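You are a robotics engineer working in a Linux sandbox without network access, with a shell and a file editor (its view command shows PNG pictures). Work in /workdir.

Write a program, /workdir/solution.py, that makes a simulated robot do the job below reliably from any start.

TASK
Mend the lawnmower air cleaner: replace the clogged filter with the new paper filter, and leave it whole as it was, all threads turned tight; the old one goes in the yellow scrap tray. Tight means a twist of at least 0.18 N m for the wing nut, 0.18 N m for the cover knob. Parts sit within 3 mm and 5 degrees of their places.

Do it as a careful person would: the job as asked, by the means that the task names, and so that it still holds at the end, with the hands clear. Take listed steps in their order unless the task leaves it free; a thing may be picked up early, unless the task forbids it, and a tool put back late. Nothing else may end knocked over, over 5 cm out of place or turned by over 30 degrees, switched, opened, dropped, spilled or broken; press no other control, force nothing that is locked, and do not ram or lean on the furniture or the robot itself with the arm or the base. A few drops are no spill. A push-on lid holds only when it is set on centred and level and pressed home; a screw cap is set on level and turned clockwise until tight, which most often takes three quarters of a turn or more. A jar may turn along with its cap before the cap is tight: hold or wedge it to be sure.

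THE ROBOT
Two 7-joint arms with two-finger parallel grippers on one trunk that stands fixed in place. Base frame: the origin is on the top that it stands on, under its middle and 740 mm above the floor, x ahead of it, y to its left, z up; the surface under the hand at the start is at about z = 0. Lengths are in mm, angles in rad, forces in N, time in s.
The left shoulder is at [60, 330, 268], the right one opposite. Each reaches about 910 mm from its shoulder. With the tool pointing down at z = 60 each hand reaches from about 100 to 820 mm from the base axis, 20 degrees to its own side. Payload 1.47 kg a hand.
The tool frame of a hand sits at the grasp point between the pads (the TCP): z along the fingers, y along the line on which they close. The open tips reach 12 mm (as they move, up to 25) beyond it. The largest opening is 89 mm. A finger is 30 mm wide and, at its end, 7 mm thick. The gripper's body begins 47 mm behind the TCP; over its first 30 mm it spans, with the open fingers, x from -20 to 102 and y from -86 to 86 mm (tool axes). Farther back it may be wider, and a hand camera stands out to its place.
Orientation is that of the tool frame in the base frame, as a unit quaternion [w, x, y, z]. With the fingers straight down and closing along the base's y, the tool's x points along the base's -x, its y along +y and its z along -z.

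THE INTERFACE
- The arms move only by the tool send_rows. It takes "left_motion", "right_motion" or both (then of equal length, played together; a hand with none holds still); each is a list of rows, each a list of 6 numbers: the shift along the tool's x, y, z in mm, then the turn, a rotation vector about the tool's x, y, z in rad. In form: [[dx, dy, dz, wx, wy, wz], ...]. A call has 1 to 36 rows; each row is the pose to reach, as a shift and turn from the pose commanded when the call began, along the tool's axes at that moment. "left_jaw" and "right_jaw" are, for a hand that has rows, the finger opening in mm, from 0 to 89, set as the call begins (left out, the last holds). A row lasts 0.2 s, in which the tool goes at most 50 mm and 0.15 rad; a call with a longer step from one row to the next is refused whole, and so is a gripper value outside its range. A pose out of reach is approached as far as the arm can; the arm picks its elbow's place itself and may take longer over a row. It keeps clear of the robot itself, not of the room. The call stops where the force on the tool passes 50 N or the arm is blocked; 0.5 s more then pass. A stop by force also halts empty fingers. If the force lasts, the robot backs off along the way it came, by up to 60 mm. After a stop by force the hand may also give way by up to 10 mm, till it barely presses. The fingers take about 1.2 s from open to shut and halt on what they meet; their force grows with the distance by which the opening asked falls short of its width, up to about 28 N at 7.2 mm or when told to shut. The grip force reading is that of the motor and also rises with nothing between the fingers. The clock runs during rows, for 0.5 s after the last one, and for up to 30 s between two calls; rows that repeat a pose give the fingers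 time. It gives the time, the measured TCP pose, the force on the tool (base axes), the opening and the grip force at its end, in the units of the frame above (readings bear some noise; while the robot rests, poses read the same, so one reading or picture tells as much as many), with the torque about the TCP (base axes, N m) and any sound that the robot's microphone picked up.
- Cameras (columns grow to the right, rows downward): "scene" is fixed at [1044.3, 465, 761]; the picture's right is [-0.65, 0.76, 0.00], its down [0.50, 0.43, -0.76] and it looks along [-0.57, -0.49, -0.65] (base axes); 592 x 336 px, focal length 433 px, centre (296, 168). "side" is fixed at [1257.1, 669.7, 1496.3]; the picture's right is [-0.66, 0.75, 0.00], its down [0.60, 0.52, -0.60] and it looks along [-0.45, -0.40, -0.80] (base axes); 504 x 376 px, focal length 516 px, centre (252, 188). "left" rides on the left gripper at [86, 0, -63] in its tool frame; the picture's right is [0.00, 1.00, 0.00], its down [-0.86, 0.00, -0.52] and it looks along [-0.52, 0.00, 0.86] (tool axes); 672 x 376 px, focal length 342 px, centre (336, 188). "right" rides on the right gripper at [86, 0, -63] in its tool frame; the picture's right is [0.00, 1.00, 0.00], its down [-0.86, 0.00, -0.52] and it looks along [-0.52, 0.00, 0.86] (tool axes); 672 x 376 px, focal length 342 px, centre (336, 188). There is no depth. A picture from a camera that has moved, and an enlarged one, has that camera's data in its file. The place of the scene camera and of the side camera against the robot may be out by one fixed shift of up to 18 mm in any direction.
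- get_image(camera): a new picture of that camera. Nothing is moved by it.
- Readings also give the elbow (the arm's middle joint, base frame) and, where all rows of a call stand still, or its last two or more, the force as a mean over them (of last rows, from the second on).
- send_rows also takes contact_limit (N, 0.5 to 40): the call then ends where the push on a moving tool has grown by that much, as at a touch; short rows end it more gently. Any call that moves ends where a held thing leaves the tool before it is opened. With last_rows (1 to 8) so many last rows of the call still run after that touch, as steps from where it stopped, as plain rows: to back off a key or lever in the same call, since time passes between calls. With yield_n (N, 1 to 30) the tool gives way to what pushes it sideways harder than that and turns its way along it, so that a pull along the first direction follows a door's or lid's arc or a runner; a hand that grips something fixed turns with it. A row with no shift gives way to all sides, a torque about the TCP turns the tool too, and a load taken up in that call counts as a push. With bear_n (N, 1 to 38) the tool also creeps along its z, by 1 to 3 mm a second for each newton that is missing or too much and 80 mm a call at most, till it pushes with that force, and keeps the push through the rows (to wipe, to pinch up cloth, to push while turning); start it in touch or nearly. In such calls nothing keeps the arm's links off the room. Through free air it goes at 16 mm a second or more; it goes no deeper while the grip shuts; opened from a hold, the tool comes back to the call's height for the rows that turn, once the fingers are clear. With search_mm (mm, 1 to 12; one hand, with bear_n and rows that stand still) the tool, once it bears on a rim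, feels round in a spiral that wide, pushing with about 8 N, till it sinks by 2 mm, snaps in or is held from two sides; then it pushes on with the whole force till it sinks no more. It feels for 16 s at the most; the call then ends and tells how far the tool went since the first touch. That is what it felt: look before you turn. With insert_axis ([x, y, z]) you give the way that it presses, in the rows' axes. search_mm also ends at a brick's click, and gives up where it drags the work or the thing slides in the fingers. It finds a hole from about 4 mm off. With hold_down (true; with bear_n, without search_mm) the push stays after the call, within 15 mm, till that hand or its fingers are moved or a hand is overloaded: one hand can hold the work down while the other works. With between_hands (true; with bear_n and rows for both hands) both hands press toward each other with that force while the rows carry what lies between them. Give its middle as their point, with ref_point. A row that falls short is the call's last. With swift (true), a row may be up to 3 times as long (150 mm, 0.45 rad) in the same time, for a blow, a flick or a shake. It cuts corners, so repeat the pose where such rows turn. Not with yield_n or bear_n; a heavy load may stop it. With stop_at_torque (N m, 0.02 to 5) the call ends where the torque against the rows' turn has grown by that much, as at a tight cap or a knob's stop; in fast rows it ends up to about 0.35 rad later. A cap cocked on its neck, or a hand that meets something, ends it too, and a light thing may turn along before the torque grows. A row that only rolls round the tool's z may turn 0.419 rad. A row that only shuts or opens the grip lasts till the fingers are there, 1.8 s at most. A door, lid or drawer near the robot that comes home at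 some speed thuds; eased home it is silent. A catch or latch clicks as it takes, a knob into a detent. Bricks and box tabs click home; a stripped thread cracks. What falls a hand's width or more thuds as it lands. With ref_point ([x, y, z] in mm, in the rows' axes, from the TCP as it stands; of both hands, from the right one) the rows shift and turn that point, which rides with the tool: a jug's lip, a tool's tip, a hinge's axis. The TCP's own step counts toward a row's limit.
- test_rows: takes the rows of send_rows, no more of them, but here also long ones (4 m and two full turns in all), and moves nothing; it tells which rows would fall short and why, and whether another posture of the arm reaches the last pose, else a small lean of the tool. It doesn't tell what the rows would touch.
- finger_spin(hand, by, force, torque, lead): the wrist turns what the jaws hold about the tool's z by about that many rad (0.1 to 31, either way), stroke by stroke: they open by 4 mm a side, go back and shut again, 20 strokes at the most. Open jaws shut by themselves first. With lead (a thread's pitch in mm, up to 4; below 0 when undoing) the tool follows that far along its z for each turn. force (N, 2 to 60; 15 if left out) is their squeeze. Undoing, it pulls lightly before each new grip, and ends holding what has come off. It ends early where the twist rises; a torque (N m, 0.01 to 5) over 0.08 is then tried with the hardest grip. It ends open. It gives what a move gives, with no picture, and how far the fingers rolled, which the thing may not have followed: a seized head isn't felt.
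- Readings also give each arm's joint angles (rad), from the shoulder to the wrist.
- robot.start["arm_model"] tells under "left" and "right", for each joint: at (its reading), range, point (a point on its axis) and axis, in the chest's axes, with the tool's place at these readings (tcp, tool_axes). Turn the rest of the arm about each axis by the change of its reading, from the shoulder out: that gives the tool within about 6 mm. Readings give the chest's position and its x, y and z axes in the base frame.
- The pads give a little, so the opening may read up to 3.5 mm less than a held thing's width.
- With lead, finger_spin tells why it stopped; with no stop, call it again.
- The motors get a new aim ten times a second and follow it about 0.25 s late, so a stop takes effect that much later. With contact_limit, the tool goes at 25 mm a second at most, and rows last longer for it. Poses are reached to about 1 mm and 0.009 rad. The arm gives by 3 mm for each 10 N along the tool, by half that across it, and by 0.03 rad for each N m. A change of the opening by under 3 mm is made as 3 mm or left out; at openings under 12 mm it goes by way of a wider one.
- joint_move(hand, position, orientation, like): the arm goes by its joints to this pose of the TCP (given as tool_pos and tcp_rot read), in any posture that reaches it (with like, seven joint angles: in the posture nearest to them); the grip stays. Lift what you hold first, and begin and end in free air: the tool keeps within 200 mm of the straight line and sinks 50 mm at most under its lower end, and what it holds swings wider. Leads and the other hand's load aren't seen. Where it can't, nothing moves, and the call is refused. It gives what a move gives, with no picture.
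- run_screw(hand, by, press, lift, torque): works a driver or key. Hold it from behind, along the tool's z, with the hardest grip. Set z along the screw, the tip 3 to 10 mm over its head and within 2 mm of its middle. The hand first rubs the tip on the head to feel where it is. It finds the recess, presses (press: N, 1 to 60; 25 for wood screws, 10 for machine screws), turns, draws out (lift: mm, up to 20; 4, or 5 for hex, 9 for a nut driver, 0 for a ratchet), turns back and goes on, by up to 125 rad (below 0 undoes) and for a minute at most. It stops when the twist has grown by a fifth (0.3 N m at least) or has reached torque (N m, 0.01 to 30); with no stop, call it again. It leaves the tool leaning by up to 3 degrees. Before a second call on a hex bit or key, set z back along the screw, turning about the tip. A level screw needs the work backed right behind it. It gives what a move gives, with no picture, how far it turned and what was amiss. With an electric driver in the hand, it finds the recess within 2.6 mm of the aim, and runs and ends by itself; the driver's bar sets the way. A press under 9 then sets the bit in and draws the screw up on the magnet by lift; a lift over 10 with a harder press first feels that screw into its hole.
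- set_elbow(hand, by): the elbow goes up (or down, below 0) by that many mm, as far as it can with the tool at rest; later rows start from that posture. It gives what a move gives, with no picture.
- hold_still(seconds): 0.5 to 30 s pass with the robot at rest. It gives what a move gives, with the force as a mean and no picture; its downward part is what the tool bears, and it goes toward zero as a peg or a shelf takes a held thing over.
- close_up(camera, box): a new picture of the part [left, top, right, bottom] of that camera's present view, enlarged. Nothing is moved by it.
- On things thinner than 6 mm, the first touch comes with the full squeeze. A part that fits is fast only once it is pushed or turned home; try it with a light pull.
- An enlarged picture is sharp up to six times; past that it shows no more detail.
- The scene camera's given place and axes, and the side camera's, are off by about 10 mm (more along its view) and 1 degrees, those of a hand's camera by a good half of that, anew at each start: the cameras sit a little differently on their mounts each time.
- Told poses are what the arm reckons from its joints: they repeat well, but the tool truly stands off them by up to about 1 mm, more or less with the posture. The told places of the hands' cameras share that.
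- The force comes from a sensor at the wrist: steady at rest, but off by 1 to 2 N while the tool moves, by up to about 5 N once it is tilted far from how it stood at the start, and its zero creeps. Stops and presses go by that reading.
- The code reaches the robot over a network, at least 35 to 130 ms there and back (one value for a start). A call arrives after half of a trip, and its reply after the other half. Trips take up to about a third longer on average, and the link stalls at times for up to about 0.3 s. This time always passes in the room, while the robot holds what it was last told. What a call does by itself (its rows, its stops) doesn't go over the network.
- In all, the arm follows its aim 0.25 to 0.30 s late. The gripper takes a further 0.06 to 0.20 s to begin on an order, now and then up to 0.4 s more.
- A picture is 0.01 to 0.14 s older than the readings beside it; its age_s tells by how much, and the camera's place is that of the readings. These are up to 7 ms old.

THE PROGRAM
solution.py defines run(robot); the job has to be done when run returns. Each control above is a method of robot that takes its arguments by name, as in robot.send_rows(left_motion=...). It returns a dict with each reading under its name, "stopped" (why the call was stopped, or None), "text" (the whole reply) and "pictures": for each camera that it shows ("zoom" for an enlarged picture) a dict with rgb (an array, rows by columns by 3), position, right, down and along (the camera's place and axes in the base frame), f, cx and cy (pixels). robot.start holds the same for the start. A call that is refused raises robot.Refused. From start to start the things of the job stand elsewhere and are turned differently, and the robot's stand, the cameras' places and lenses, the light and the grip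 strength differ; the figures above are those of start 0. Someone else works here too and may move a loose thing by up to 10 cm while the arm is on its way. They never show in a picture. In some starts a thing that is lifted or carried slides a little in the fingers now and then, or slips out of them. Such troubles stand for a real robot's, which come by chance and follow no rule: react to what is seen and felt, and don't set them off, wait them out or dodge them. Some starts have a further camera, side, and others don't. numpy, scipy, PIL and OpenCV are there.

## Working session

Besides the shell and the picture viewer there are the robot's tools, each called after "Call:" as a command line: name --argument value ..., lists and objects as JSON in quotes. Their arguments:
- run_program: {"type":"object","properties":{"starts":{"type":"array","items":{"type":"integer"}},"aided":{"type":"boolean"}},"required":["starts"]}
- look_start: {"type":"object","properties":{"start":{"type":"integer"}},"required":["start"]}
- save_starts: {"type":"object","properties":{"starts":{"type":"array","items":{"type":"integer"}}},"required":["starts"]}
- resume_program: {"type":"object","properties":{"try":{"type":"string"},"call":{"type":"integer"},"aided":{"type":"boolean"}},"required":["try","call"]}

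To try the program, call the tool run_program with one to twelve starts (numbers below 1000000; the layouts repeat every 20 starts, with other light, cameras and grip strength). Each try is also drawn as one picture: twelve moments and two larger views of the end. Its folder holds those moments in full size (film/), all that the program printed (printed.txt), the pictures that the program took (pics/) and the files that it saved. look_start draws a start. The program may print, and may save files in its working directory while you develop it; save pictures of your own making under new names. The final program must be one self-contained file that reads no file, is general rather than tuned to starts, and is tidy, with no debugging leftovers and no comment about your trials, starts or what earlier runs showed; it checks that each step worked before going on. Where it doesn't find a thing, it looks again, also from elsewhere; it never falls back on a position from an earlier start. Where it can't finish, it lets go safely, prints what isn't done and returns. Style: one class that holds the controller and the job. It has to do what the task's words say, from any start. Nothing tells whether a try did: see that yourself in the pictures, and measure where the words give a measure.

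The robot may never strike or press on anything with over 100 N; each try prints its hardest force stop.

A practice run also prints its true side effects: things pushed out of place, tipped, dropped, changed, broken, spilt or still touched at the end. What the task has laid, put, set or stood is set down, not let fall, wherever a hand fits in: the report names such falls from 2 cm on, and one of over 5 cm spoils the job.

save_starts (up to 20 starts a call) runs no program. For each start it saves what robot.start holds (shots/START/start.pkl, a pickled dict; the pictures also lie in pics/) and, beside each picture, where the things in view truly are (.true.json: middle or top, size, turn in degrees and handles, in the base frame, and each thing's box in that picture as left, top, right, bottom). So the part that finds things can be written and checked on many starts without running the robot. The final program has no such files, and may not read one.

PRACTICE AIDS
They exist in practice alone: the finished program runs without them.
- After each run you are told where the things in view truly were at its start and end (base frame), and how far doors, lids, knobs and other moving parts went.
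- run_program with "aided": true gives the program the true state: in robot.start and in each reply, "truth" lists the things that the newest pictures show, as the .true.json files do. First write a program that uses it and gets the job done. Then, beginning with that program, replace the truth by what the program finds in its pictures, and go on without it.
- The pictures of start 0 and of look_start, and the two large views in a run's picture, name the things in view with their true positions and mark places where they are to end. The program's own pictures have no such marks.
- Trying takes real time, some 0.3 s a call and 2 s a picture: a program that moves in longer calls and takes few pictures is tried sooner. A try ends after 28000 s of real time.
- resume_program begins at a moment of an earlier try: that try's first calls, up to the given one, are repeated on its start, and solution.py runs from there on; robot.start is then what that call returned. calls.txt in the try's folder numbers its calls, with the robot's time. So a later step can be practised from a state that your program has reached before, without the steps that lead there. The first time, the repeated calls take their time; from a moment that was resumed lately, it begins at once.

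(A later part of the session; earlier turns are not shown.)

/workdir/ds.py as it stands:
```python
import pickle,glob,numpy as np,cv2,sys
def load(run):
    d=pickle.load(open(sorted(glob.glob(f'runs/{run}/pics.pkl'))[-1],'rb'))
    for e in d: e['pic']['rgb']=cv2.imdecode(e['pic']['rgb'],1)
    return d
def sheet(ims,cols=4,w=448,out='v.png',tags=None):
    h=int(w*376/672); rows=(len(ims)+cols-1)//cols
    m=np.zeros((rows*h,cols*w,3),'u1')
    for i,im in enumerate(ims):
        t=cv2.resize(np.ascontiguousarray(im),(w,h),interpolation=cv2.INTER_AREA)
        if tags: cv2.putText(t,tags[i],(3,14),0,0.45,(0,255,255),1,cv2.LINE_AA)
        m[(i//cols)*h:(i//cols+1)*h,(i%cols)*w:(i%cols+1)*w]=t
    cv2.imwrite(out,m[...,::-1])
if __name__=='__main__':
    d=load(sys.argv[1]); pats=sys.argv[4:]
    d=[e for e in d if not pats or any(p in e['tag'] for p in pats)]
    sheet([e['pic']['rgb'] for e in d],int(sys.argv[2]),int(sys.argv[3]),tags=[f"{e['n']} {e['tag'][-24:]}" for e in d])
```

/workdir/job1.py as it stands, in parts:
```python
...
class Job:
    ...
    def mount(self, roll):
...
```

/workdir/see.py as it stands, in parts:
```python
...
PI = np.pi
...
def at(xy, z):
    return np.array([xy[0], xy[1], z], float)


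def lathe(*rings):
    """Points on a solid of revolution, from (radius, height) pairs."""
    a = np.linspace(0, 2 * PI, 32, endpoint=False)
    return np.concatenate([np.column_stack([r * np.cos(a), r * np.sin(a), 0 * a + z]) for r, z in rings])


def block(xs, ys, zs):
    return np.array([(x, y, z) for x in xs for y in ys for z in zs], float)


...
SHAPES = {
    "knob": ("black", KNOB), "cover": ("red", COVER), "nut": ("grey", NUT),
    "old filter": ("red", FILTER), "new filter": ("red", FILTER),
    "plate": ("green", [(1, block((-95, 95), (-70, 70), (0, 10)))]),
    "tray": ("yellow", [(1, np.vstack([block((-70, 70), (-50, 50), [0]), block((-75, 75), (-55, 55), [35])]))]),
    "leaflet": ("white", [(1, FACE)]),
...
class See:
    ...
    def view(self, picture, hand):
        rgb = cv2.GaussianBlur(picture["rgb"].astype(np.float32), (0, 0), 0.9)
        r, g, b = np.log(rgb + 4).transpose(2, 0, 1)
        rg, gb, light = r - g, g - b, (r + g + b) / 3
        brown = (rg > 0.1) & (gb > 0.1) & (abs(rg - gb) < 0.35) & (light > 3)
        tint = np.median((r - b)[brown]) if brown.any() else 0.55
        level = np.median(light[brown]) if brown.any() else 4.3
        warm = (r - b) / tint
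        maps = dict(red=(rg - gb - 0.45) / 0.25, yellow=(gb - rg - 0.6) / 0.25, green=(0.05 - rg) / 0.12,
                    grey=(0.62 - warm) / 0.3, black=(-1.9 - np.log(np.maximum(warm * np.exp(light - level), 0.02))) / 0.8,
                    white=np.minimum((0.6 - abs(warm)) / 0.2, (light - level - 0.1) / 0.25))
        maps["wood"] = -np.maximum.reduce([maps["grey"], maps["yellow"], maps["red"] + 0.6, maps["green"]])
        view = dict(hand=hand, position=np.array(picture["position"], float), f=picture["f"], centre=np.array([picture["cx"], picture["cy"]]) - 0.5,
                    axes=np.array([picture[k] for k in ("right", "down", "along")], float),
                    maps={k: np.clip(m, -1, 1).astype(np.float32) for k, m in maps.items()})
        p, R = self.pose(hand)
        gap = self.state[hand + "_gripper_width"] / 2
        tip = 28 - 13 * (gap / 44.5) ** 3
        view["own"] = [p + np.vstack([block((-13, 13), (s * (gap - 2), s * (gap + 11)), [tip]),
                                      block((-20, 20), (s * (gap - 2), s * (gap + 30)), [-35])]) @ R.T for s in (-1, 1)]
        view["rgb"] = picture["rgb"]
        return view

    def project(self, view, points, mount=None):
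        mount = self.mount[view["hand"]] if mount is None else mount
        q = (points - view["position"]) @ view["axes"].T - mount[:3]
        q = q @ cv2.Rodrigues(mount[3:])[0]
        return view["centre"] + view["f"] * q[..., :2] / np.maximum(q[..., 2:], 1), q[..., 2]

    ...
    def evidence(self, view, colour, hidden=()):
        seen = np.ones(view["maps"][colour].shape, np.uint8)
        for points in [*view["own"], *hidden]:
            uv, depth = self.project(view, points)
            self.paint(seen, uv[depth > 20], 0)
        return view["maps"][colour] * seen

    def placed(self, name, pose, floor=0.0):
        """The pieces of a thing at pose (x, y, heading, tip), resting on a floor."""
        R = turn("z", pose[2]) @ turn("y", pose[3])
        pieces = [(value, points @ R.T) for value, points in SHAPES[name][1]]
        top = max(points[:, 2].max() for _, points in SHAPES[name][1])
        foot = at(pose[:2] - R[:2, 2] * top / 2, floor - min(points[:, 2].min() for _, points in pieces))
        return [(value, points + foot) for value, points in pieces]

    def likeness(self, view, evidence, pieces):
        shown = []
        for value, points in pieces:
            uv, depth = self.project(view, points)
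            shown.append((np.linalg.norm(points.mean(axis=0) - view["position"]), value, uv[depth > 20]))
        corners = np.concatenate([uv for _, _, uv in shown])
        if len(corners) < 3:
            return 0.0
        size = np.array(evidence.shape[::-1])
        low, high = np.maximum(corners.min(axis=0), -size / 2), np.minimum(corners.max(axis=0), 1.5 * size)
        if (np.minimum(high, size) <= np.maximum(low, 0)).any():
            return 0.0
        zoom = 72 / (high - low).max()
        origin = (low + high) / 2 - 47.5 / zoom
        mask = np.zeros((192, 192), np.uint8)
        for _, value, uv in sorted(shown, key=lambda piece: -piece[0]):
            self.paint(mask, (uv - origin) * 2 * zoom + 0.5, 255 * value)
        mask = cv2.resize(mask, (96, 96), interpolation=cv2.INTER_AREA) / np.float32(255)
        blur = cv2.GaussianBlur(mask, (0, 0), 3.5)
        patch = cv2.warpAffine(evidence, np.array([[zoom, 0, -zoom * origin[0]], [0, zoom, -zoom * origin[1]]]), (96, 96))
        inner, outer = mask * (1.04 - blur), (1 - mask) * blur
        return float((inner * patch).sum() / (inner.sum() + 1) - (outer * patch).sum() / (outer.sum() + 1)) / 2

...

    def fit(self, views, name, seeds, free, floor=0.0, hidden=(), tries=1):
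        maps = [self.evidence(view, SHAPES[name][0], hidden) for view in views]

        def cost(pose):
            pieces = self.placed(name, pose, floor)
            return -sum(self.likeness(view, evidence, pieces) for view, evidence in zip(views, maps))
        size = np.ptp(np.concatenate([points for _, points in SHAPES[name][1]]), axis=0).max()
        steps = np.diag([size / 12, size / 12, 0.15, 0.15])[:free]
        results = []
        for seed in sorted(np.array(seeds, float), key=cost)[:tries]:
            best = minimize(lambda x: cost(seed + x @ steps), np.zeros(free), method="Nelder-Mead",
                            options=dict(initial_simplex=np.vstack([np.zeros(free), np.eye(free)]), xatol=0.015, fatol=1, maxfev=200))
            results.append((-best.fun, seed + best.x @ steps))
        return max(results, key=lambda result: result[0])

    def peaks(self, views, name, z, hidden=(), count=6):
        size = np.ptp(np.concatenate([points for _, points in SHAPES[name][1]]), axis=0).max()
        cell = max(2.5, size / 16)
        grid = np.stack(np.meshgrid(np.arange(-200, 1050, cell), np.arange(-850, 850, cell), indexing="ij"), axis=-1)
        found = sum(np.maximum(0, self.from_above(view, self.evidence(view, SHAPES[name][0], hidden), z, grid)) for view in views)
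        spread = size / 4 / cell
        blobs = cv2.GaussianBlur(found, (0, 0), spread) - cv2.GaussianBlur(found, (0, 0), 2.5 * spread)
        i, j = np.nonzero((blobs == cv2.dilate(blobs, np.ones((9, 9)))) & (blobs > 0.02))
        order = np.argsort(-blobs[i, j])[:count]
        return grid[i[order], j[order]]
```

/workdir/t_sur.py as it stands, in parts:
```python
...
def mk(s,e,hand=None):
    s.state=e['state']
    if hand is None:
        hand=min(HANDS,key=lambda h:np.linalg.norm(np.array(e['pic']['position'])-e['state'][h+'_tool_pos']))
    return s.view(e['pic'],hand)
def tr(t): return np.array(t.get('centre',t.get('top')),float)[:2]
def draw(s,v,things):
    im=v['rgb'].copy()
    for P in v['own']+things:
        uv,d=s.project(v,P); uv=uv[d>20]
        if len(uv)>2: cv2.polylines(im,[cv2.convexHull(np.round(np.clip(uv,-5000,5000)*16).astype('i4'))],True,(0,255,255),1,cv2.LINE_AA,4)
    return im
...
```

View /workdir/v.png

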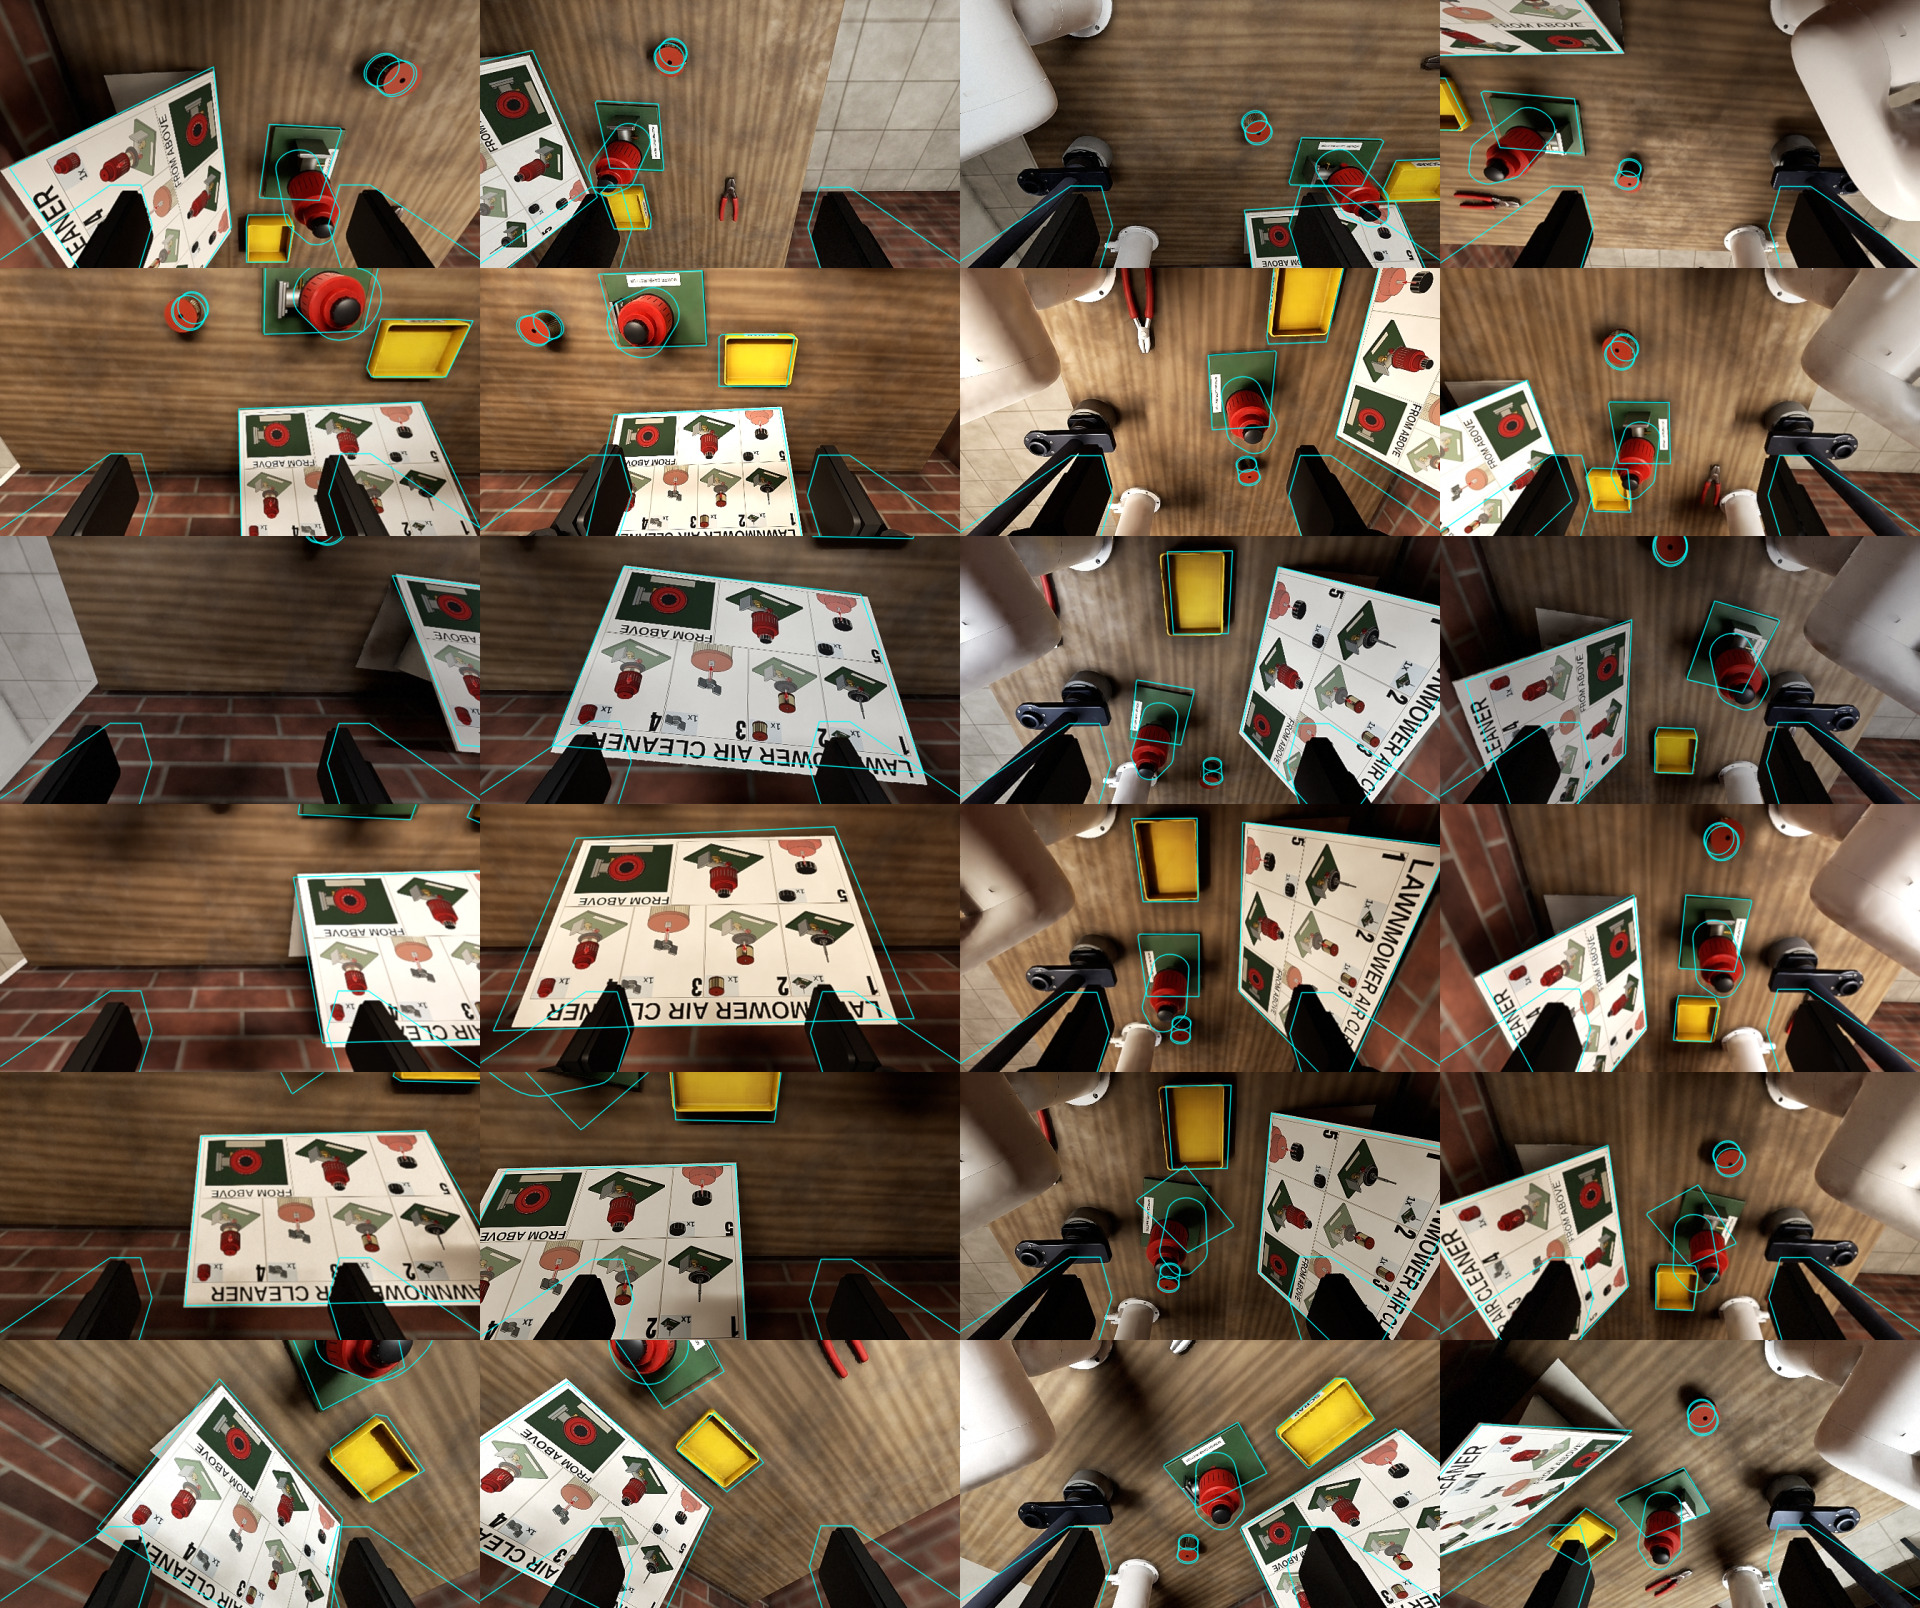

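```bash
cd /workdir && python3 - <<'E'
s=open('see.py').read()
old=s[s.index('    def fit(self'):s.index('    def peaks(self')]
new='''    def fit(self, views, things, seeds, free, hidden=(), tries=1):
        """The best (score, pose) of things, a dict of name and floor height, that share one pose."""
        pairs = [(name, view, self.evidence(view, SHAPES[name][0], hidden)) for name in things for view in views]

        def cost(pose):
            pieces = {name: self.placed(name, pose, floor) for name, floor in things.items()}
            return -sum(self.likeness(view, evidence, pieces[name]) for name, view, evidence in pairs) / len(things)
        size = min(np.ptp(np.concatenate([points for _, points in SHAPES[name][1]]), axis=0).max() for name in things)
        steps = np.diag([size / 12, size / 12, 0.15, 0.15])[:free]
        results = []
        for seed in sorted(np.array(seeds, float), key=cost)[:tries]:
            best = minimize(lambda x: cost(seed + x @ steps), np.zeros(free), method="Nelder-Mead",
                            options=dict(initial_simplex=np.vstack([np.zeros(free), np.eye(free)]), xatol=0.015, fatol=1, maxfev=200))
            results.append((-best.fun, seed + best.x @ steps))
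        return max(results, key=lambda result: result[0])

    def calibrate(self, views, things, pose):
        hand = views[0]["hand"]
        prior = np.array([5, 5, 5, 0.01, 0.01, 0.01])
        for wide in (True, False, False):
            seen = []
            for name, floor in things.items():
                z = np.concatenate([points for _, points in self.placed(name, pose, floor)])[:, 2].mean()
                for view in views:
                    around = block((-8, 0, 8), (-8, 0, 8), [0]) if wide else np.zeros((1, 3))
                    score, found = self.fit([view], {name: floor}, [pose + [*shift, 0] for shift in around], 3 if name == "plate" else 2)
                    if score > 0.25:
                        seen.append((view, z, self.project(view, at(found, z))[0], score, name))

            def misfit(x):
                return np.concatenate([x[:6]] + [self.wt[name] * score * (self.project(view, at(x[6:], z), x[:6] * prior)[0] - pixel) for view, z, pixel, score, name in seen])
            x = least_squares(misfit, np.append(self.mount[hand] / prior, pose[:2]), loss="soft_l1").x
            self.mount[hand], pose = x[:6] * prior, np.append(x[6:], pose[2:])
        self.dbg = [(name[0], round(score, 2), np.round(self.project(view, at(pose, z))[0] - pixel, 1).tolist()) for view, z, pixel, score, name in seen]
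        return pose

'''
s=s.replace(old,new)
s=s.replace('green=(0.05 - rg) / 0.12','green=(0.22 * tint - rg) / 0.12')
open('see.py','w').write(s)
E
cat > t_cal.py <<'E'
from t_sur import *
def survey(s,d):
    views=[mk(s,e) for e in d if e['tag'] in('start left','start right') or (e['tag']=='picture' and e['n']<5)]
    hidden=[]; res={}
    for things,z,n in (({'leaflet':0},130,12),({'plate':0,'cover':72},10,6),({'tray':0},20,6),({'new filter':0},50,1)):
        name=list(things)[0]
        pk=s.peaks(views,name,z,hidden)
        size={'leaflet':90,'plate':25}.get(name,0)
        offs=[(0,0)]+([(size,0),(-size,0),(0,size),(0,-size)] if size else [])
        seeds=[(*(p+o),a,0) for p in pk for o in offs for a in np.arange(n)*PI/6]
        if name=='leaflet': seeds=[q for q in seeds if np.dot([-np.sin(q[2]),np.cos(q[2])],np.array(q[:2])-(200,0))>0]
        sc,pose=s.fit(views,things,seeds,3 if n>1 else 2,hidden=hidden,tries=5)
        hidden+=[P for _,P in s.placed(name,pose)]
        if name=='plate': hidden.append(lathe((45,10),(45,140),(22,178))+at(pose,0))
        res[name]=sc,pose
    return views,res
if __name__=='__main__':
  ims=[]; E={}
  for r in sorted(glob.glob('runs/01[67]*')):
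    d=ds.load(r[5:]); s=See(); s.wt=dict(plate=1,cover=2,knob=1)
    cal=[e for e in d if e['tag']=='stud calib']
    if len(cal)<3: continue
    _,res=survey(s,d); T=cal[-1]['truth']
    print(r[5:],{k:(round(v[0],2),(v[1][:2]-tr(T[{'plate':'carb'}.get(k,k)])).round().tolist()) for k,v in res.items() if {'plate':'carb'}.get(k,k) in T})
    views=[mk(s,e) for e in cal]; t0=time.time()
    pose=s.calibrate(views,{'plate':0,'cover':72,'knob':154},res['plate'][1]); h=views[0]['hand']
    print('   ',round(time.time()-t0,1),(pose[:2]-tr(T['carb'])).round(1),s.mount[h][:3].round(1),np.degrees(s.mount[h][3:]).round(2),*s.dbg)
    ims+=[draw(s,v,[P for n,f in {'plate':0,'cover':72,'knob':154}.items() for _,P in s.placed(n,pose,f)]) for v in views]
    pickle.dump((s.mount,res,pose,h),open(f'cal_{r[5:]}.pkl','wb'))
  ds.sheet(ims[:24],4,480)
E
python3 t_cal.py | sed 's/np.float64//g'
```

```text
016_start0 {'leaflet': ((0.53), [1.0, 4.0]), 'plate': ((0.9), [4.0, -2.0]), 'tray': ((0.86), [6.0, 5.0]), 'new filter': ((0.56), [4.0, -4.0])}
    0.6 [ 0.  -0.2] [ 1.7 -1.  -1.9] [-0.01  0.16  0.52] ('p', (0.44), [-0.2, -1.6]) ('p', (0.34), [-0.6, -2.0]) ('p', (0.29), [0.9, -2.7]) ('p', (0.47), [-0.6, -0.6]) ('p', (0.27), [-0.6, -3.9]) ('c', (0.65), [0.7, 0.3]) ('c', (0.58), [-1.8, -0.1]) ('c', (0.54), [0.6, 0.8]) ('c', (0.71), [0.4, 0.7]) ('c', (0.63), [-0.4, 0.5]) ('k', (0.55), [0.2, -2.6]) ('k', (0.53), [1.3, -2.7]) ('k', (0.53), [-1.4, -0.3]) ('k', (0.5), [-1.5, -4.5]) ('k', (0.55), [0.1, -0.9])Traceback (most recent call last):
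  File "/workdir/t_cal.py", line 23, in <module>
    _,res=survey(s,d); T=cal[-1]['truth']
          ~~~~~~^^^^^
  File "/workdir/t_cal.py", line 12, in survey
    sc,pose=s.fit(views,things,seeds,3 if n>1 else 2,hidden=hidden,tries=5)
            ~~~~~^^^^^^^^^^^^^^^^^^^^^^^^^^^^^^^^^^^^^^^^^^^^^^^^^^^^^^^^^^
  File "/workdir/see.py", line 141, in fit
    return max(results, key=lambda result: result[0])
ValueError: max() iterable argument is empty
```

View /workdir/v.png

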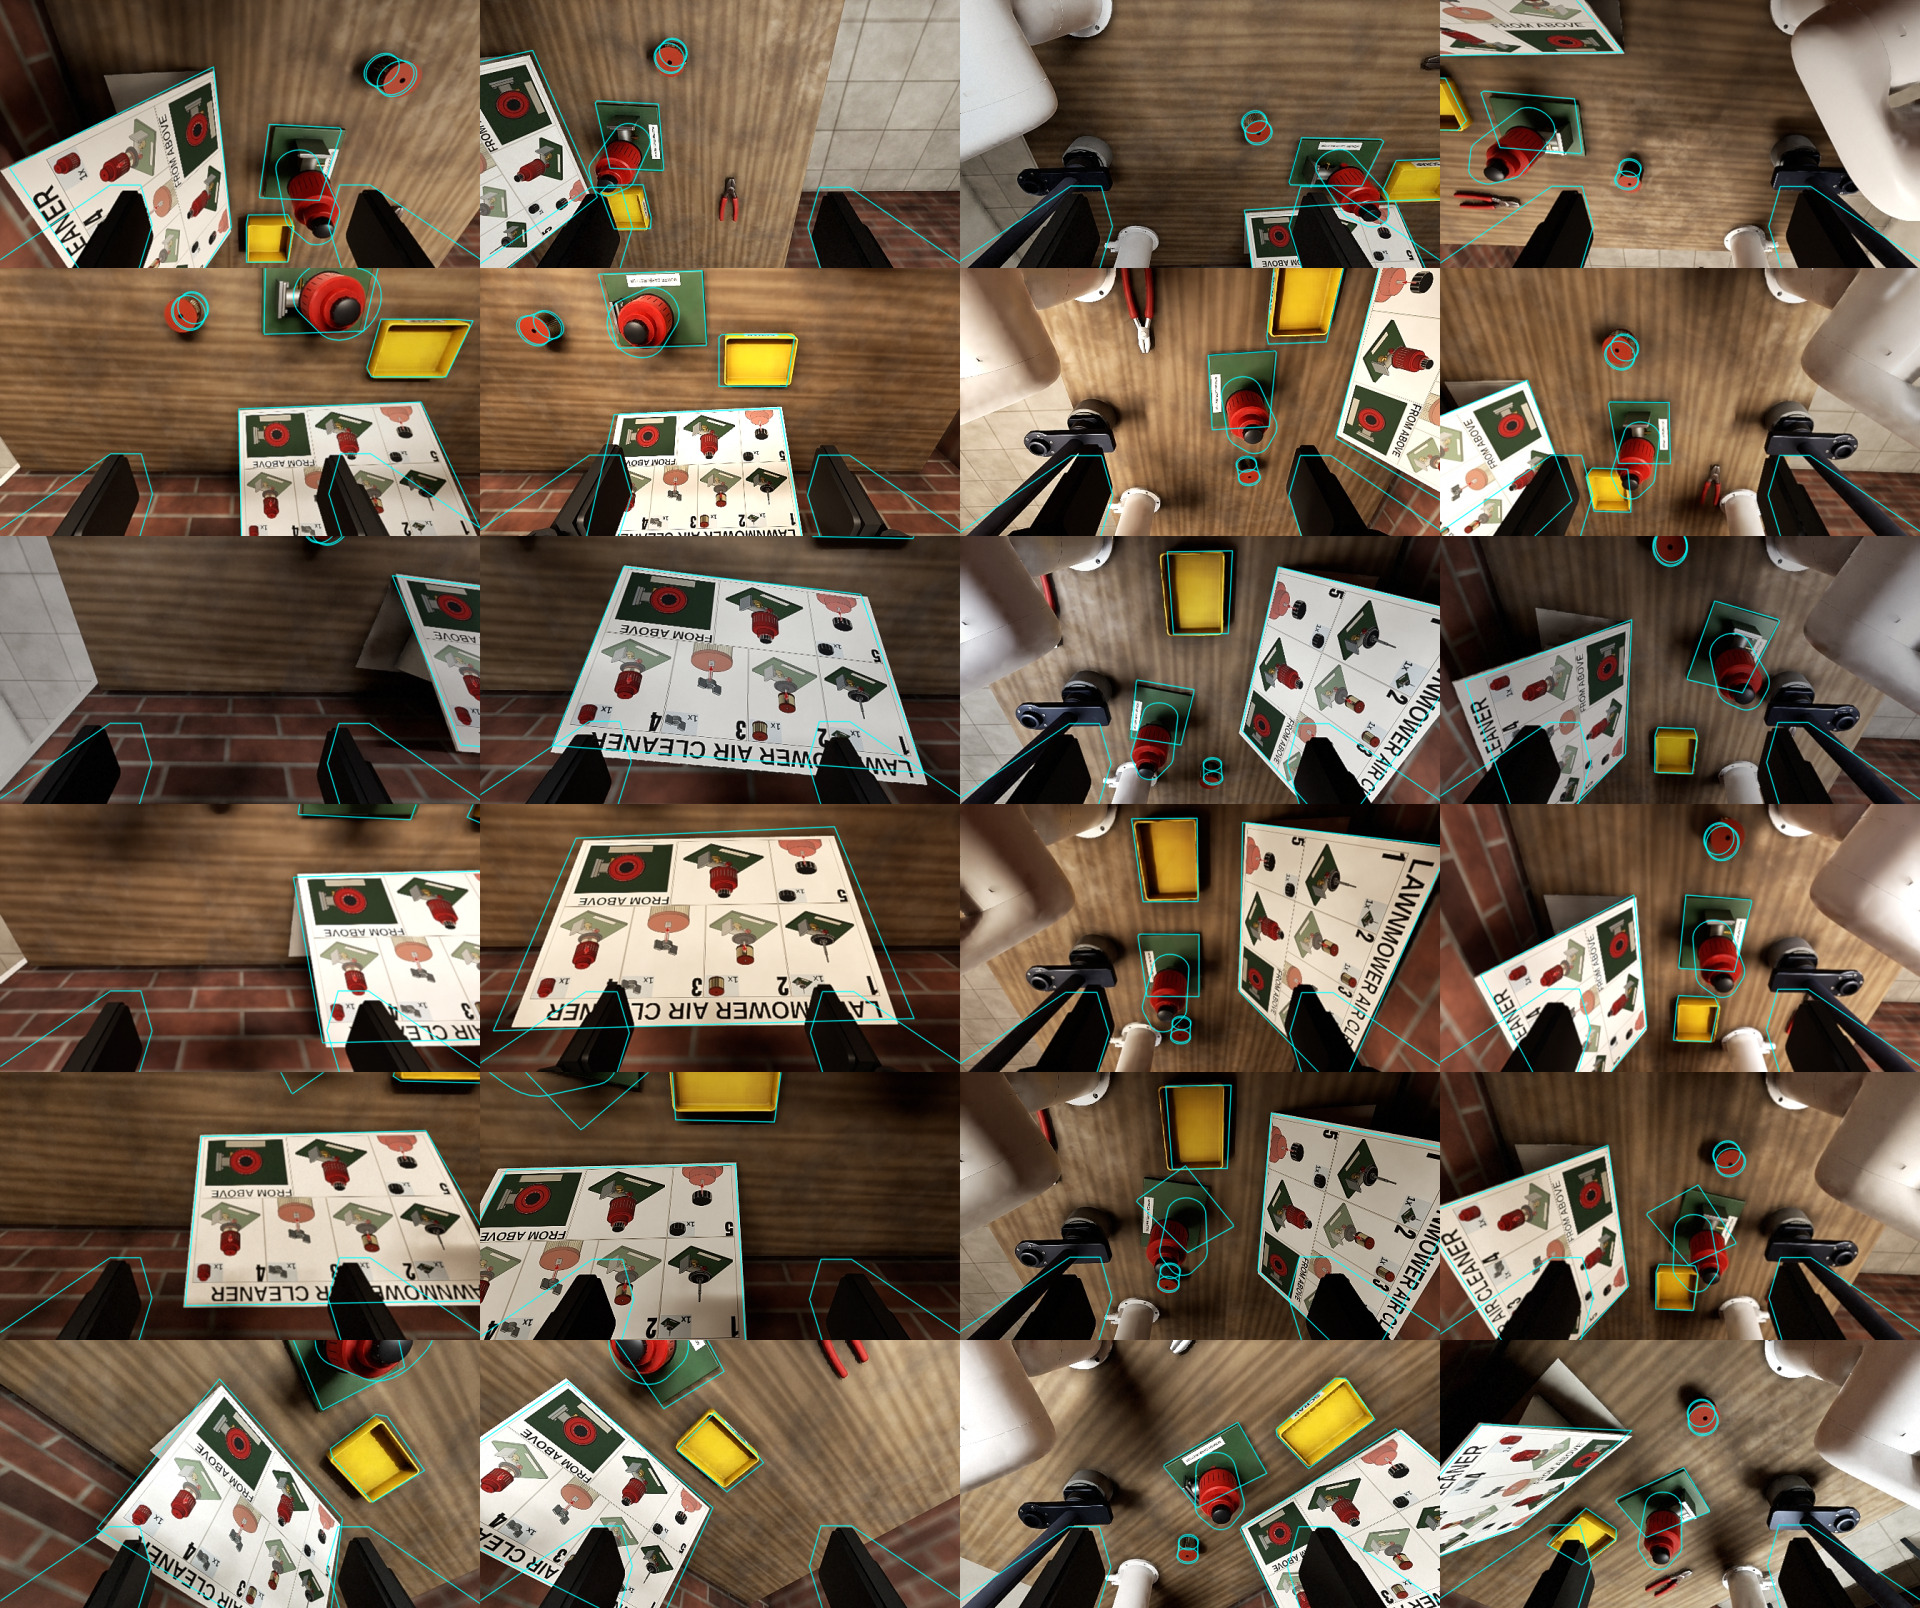

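```bash
cd /workdir && python3 - <<'E'
s=open('see.py').read()
s=s.replace('''        corners = np.concatenate([uv for _, _, uv in shown])
''','''        corners = np.concatenate([uv for _, value, uv in shown if value])
''')
s=s.replace('''    def fit(self, views, things, seeds, free, hidden=(), tries=1):''','''    def fit(self, views, things, seeds, free, hidden=(), tries=1, judged=None):''')
s=s.replace('''        pairs = [(name, view, self.evidence(view, SHAPES[name][0], hidden)) for name in things for view in views]
''','''        judged = judged or list(things)
        maps = {name: [self.evidence(view, SHAPES[name][0], hidden) for view in views] for name in judged}
''')
s=s.replace('''            pieces = {name: self.placed(name, pose, floor) for name, floor in things.items()}
            return -sum(self.likeness(view, evidence, pieces[name]) for name, view, evidence in pairs) / len(things)
''','''            pieces = [(name, *piece) for name, floor in things.items() for piece in self.placed(name, pose, floor)]
            return -sum(self.likeness(view, evidence, [(value * (SHAPES[owner][0] == SHAPES[name][0]), points) for owner, value, points in pieces])
                        for name in judged for view, evidence in zip(views, maps[name])) / len(judged)
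''')
s=s.replace("max() for name in things)","max() for name in judged)")
s=s.replace('''self.fit([view], {name: floor}, [pose + [*shift, 0] for shift in around], 3 if name == "plate" else 2)''','''self.fit([view], things, [pose + [*shift, 0] for shift in around], 3 if name == "plate" else 2, judged=[name])''')
open('see.py','w').write(s)
s=open('t_cal.py').read()
s=s.replace("01[67]*","017*").replace("{'plate':0,'cover':72},10","{'plate':0,'cover':72,'knob':154},10").replace("hidden=hidden,tries=5","hidden=hidden,tries=5,judged=list(things)[:2]")
open('t_cal.py','w').write(s)
E
python3 t_cal.py | sed 's/np.float64//g; s/[(),]//g; s/'"'"'//g'
```

```text
017_start0 {leaflet: 0.81 [-2.0 6.0] plate: 1.87 [-3.0 4.0] tray: 1.28 [4.0 5.0] new filter: 0.99 [-2.0 -4.0]}
    0.8 [-0.7 -0.7] [-3.9 -0.6 -2.2] [-0.22 -0.21  0.24] p 0.7 [-1.1 -0.2] p 0.58 [-0.5 0.1] p 0.69 [0.3 -0.7] p 0.66 [-0.2 0.4] c 0.51 [0.9 0.8] c 0.61 [-0.7 -0.1] c 0.69 [0.6 0.3] c 0.65 [-0.1 0.1] k 0.37 [0.3 -2.1] k 0.44 [2.6 -1.6] k 0.38 [-2.1 -0.7] k 0.42 [-2.5 -3.0]
017_start11 {leaflet: 1.43 [3.0 -6.0] plate: 0.89 [3.0 3.0] tray: 1.12 [12.0 -1.0] new filter: 0.61 [6.0 -1.0]}
    0.8 [-0.7  0.9] [ 2.5 -2.5  5.5] [ 0.16  0.02 -0.51] p 0.67 [0.2 -0.5] p 0.54 [0.0 0.3] p 0.66 [-0.4 -1.4] p 0.67 [-0.7 0.3] c 0.67 [0.1 0.7] c 0.63 [-0.7 0.3] c 0.54 [0.8 0.0] c 0.6 [-0.1 1.2] k 0.59 [0.3 -3.4] k 0.59 [2.7 -2.1] k 0.61 [-0.7 -1.5] k 0.62 [-0.4 -2.0]
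017_start13 {leaflet: 1.69 [-1.0 -2.0] plate: 1.09 [-3.0 -1.0] tray: 1.12 [2.0 -1.0] new filter: 0.29 [6.0 8.0]}
    0.9 [1.9 0.1] [ -0.4   2.2 -19.3] [ 0.03  0.06 -0.03] p 0.8 [0.0 -0.8] p 0.61 [0.2 1.0] p 0.68 [-0.1 -0.3] p 0.69 [-0.6 0.3] c 0.65 [0.3 0.2] c 0.63 [-0.5 0.0] c 0.5 [0.5 -0.2] c 0.59 [0.0 0.0] k 0.36 [1.8 -3.3] k 0.26 [-4.2 0.9]
017_start14 {leaflet: 1.66 [4.0 -1.0] plate: 1.19 [0.0 -2.0] tray: 1.39 [10.0 1.0] new filter: 0.59 [4.0 0.0]}
    0.8 [-0.3 -1. ] [-0.  -1.   7.3] [-0.21 -0.02 -0.  ] p 0.69 [0.2 -0.2] p 0.55 [-0.2 0.5] p 0.68 [-0.4 0.0] p 0.66 [0.1 0.3] c 0.7 [0.2 0.4] c 0.69 [-0.4 0.1] c 0.6 [0.1 -0.3] c 0.69 [0.0 0.0] k 0.39 [-0.6 -6.6] k 0.48 [3.5 -6.9] k 0.28 [-11.7 4.1]
017_start15 {leaflet: 1.33 [-5.0 5.0] plate: 1.43 [-3.0 8.0] tray: 2.13 [-2.0 7.0] new filter: 0.52 [1.0 14.0]}
    0.9 [-1.   0.6] [-2.9 -5.8 -4.8] [-0.08  0.15  0.4 ] p 0.68 [-0.4 -0.4] p 0.54 [-1.0 -0.4] p 0.63 [0.4 -0.3] p 0.6 [-0.2 0.1] c 0.4 [1.1 2.1] c 0.49 [-1.6 0.4] c 0.64 [0.8 0.5] c 0.6 [-0.1 -0.0] k 0.54 [-0.3 -1.3] k 0.56 [1.5 -1.8] k 0.48 [-0.2 -0.3] k 0.55 [-1.2 -1.6]
017_start17 {leaflet: 1.4 [-3.0 -2.0] plate: 1.39 [-4.0 -2.0] tray: 2.02 [-1.0 0.0] new filter: 1.42 [-4.0 0.0]}
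    0.8 [-0.  -0.1] [1.5 1.3 0.9] [-0.26  0.25 -0.11] p 0.64 [0.2 -0.3] p 0.52 [-0.7 -0.0] p 0.65 [-0.2 -0.2] p 0.62 [0.1 -0.4] c 0.66 [0.2 0.4] c 0.63 [-0.5 0.5] c 0.49 [0.9 0.2] c 0.62 [-0.2 0.7] k 0.54 [-0.1 -3.1] k 0.58 [1.5 -2.6] k 0.57 [-0.2 -1.3] k 0.59 [-0.4 -2.0]
017_start4 {leaflet: 1.24 [3.0 -2.0] plate: 1.43 [4.0 1.0] tray: 1.88 [4.0 2.0] new filter: 1.12 [5.0 4.0]}
    0.9 [-0.2 -0.3] [-3.9 -0.5 -7.3] [ 0.22  0.12 -0.11] p 0.76 [0.0 -0.7] p 0.59 [-0.4 0.5] p 0.7 [-0.1 -0.5] p 0.7 [-0.3 -0.1] c 0.63 [0.2 0.6] c 0.62 [-0.7 0.3] c 0.56 [1.5 -0.1] c 0.67 [-0.1 0.4] k 0.52 [0.3 -2.0] k 0.56 [1.3 -2.4] k 0.6 [-0.4 -0.3] k 0.63 [-0.9 -0.9]
017_start6 {leaflet: 0.78 [1.0 1.0] plate: 1.96 [2.0 2.0] tray: 1.01 [1.0 -1.0] new filter: 1.16 [4.0 -0.0]}
    0.9 [ 0.1 -0.4] [-0.7 -2.2 -1.8] [0.03 0.05 0.31] p 0.67 [0.1 -0.1] p 0.66 [-0.3 -0.4] p 0.6 [0.2 -0.6] p 0.76 [-0.4 -0.3] c 0.57 [0.1 0.4] c 0.44 [-1.1 0.3] c 0.64 [0.5 0.5] c 0.67 [0.1 0.2] k 0.39 [1.0 -3.1] k 0.4 [1.9 -2.8] k 0.44 [-1.4 -1.1] k 0.44 [-2.1 -4.2]
017_start8 {leaflet: 1.26 [0.0 1.0] plate: 2.05 [2.0 4.0] tray: 2.29 [0.0 1.0] new filter: 0.76 [5.0 5.0]}
    0.9 [-0.5 -0. ] [-2.4 -2.8  2.3] [-0.05 -0.2   0.39] p 0.55 [-0.2 0.6] p 0.59 [-0.9 -0.3] p 0.62 [0.8 -0.0] p 0.6 [0.7 0.4] c 0.61 [-0.3 -0.1] c 0.65 [0.1 -0.3] c 0.59 [-0.3 0.3] c 0.68 [0.4 -0.4] k 0.49 [0.9 -0.7] k 0.57 [-0.3 1.7] k 0.46 [-0.9 1.3] k 0.52 [-1.0 1.0]
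017_start9 {leaflet: 1.43 [1.0 -1.0] plate: 1.24 [1.0 2.0] tray: 1.63 [4.0 -3.0] new filter: 1.16 [4.0 0.0]}
    0.9 [-0.   0.4] [-0.4 -4.5 -1.3] [0.12 0.09 0.1 ] p 0.67 [-0.2 -0.5] p 0.54 [-0.7 0.3] p 0.68 [-0.1 -0.4] p 0.64 [-0.2 0.0] c 0.64 [0.7 0.5] c 0.64 [-0.5 0.1] c 0.46 [0.9 -0.0] c 0.59 [-0.0 0.8] k 0.48 [-0.6 -1.7] k 0.52 [0.9 -2.4] k 0.54 [-0.4 -0.4] k 0.57 [-1.4 -1.9]
```

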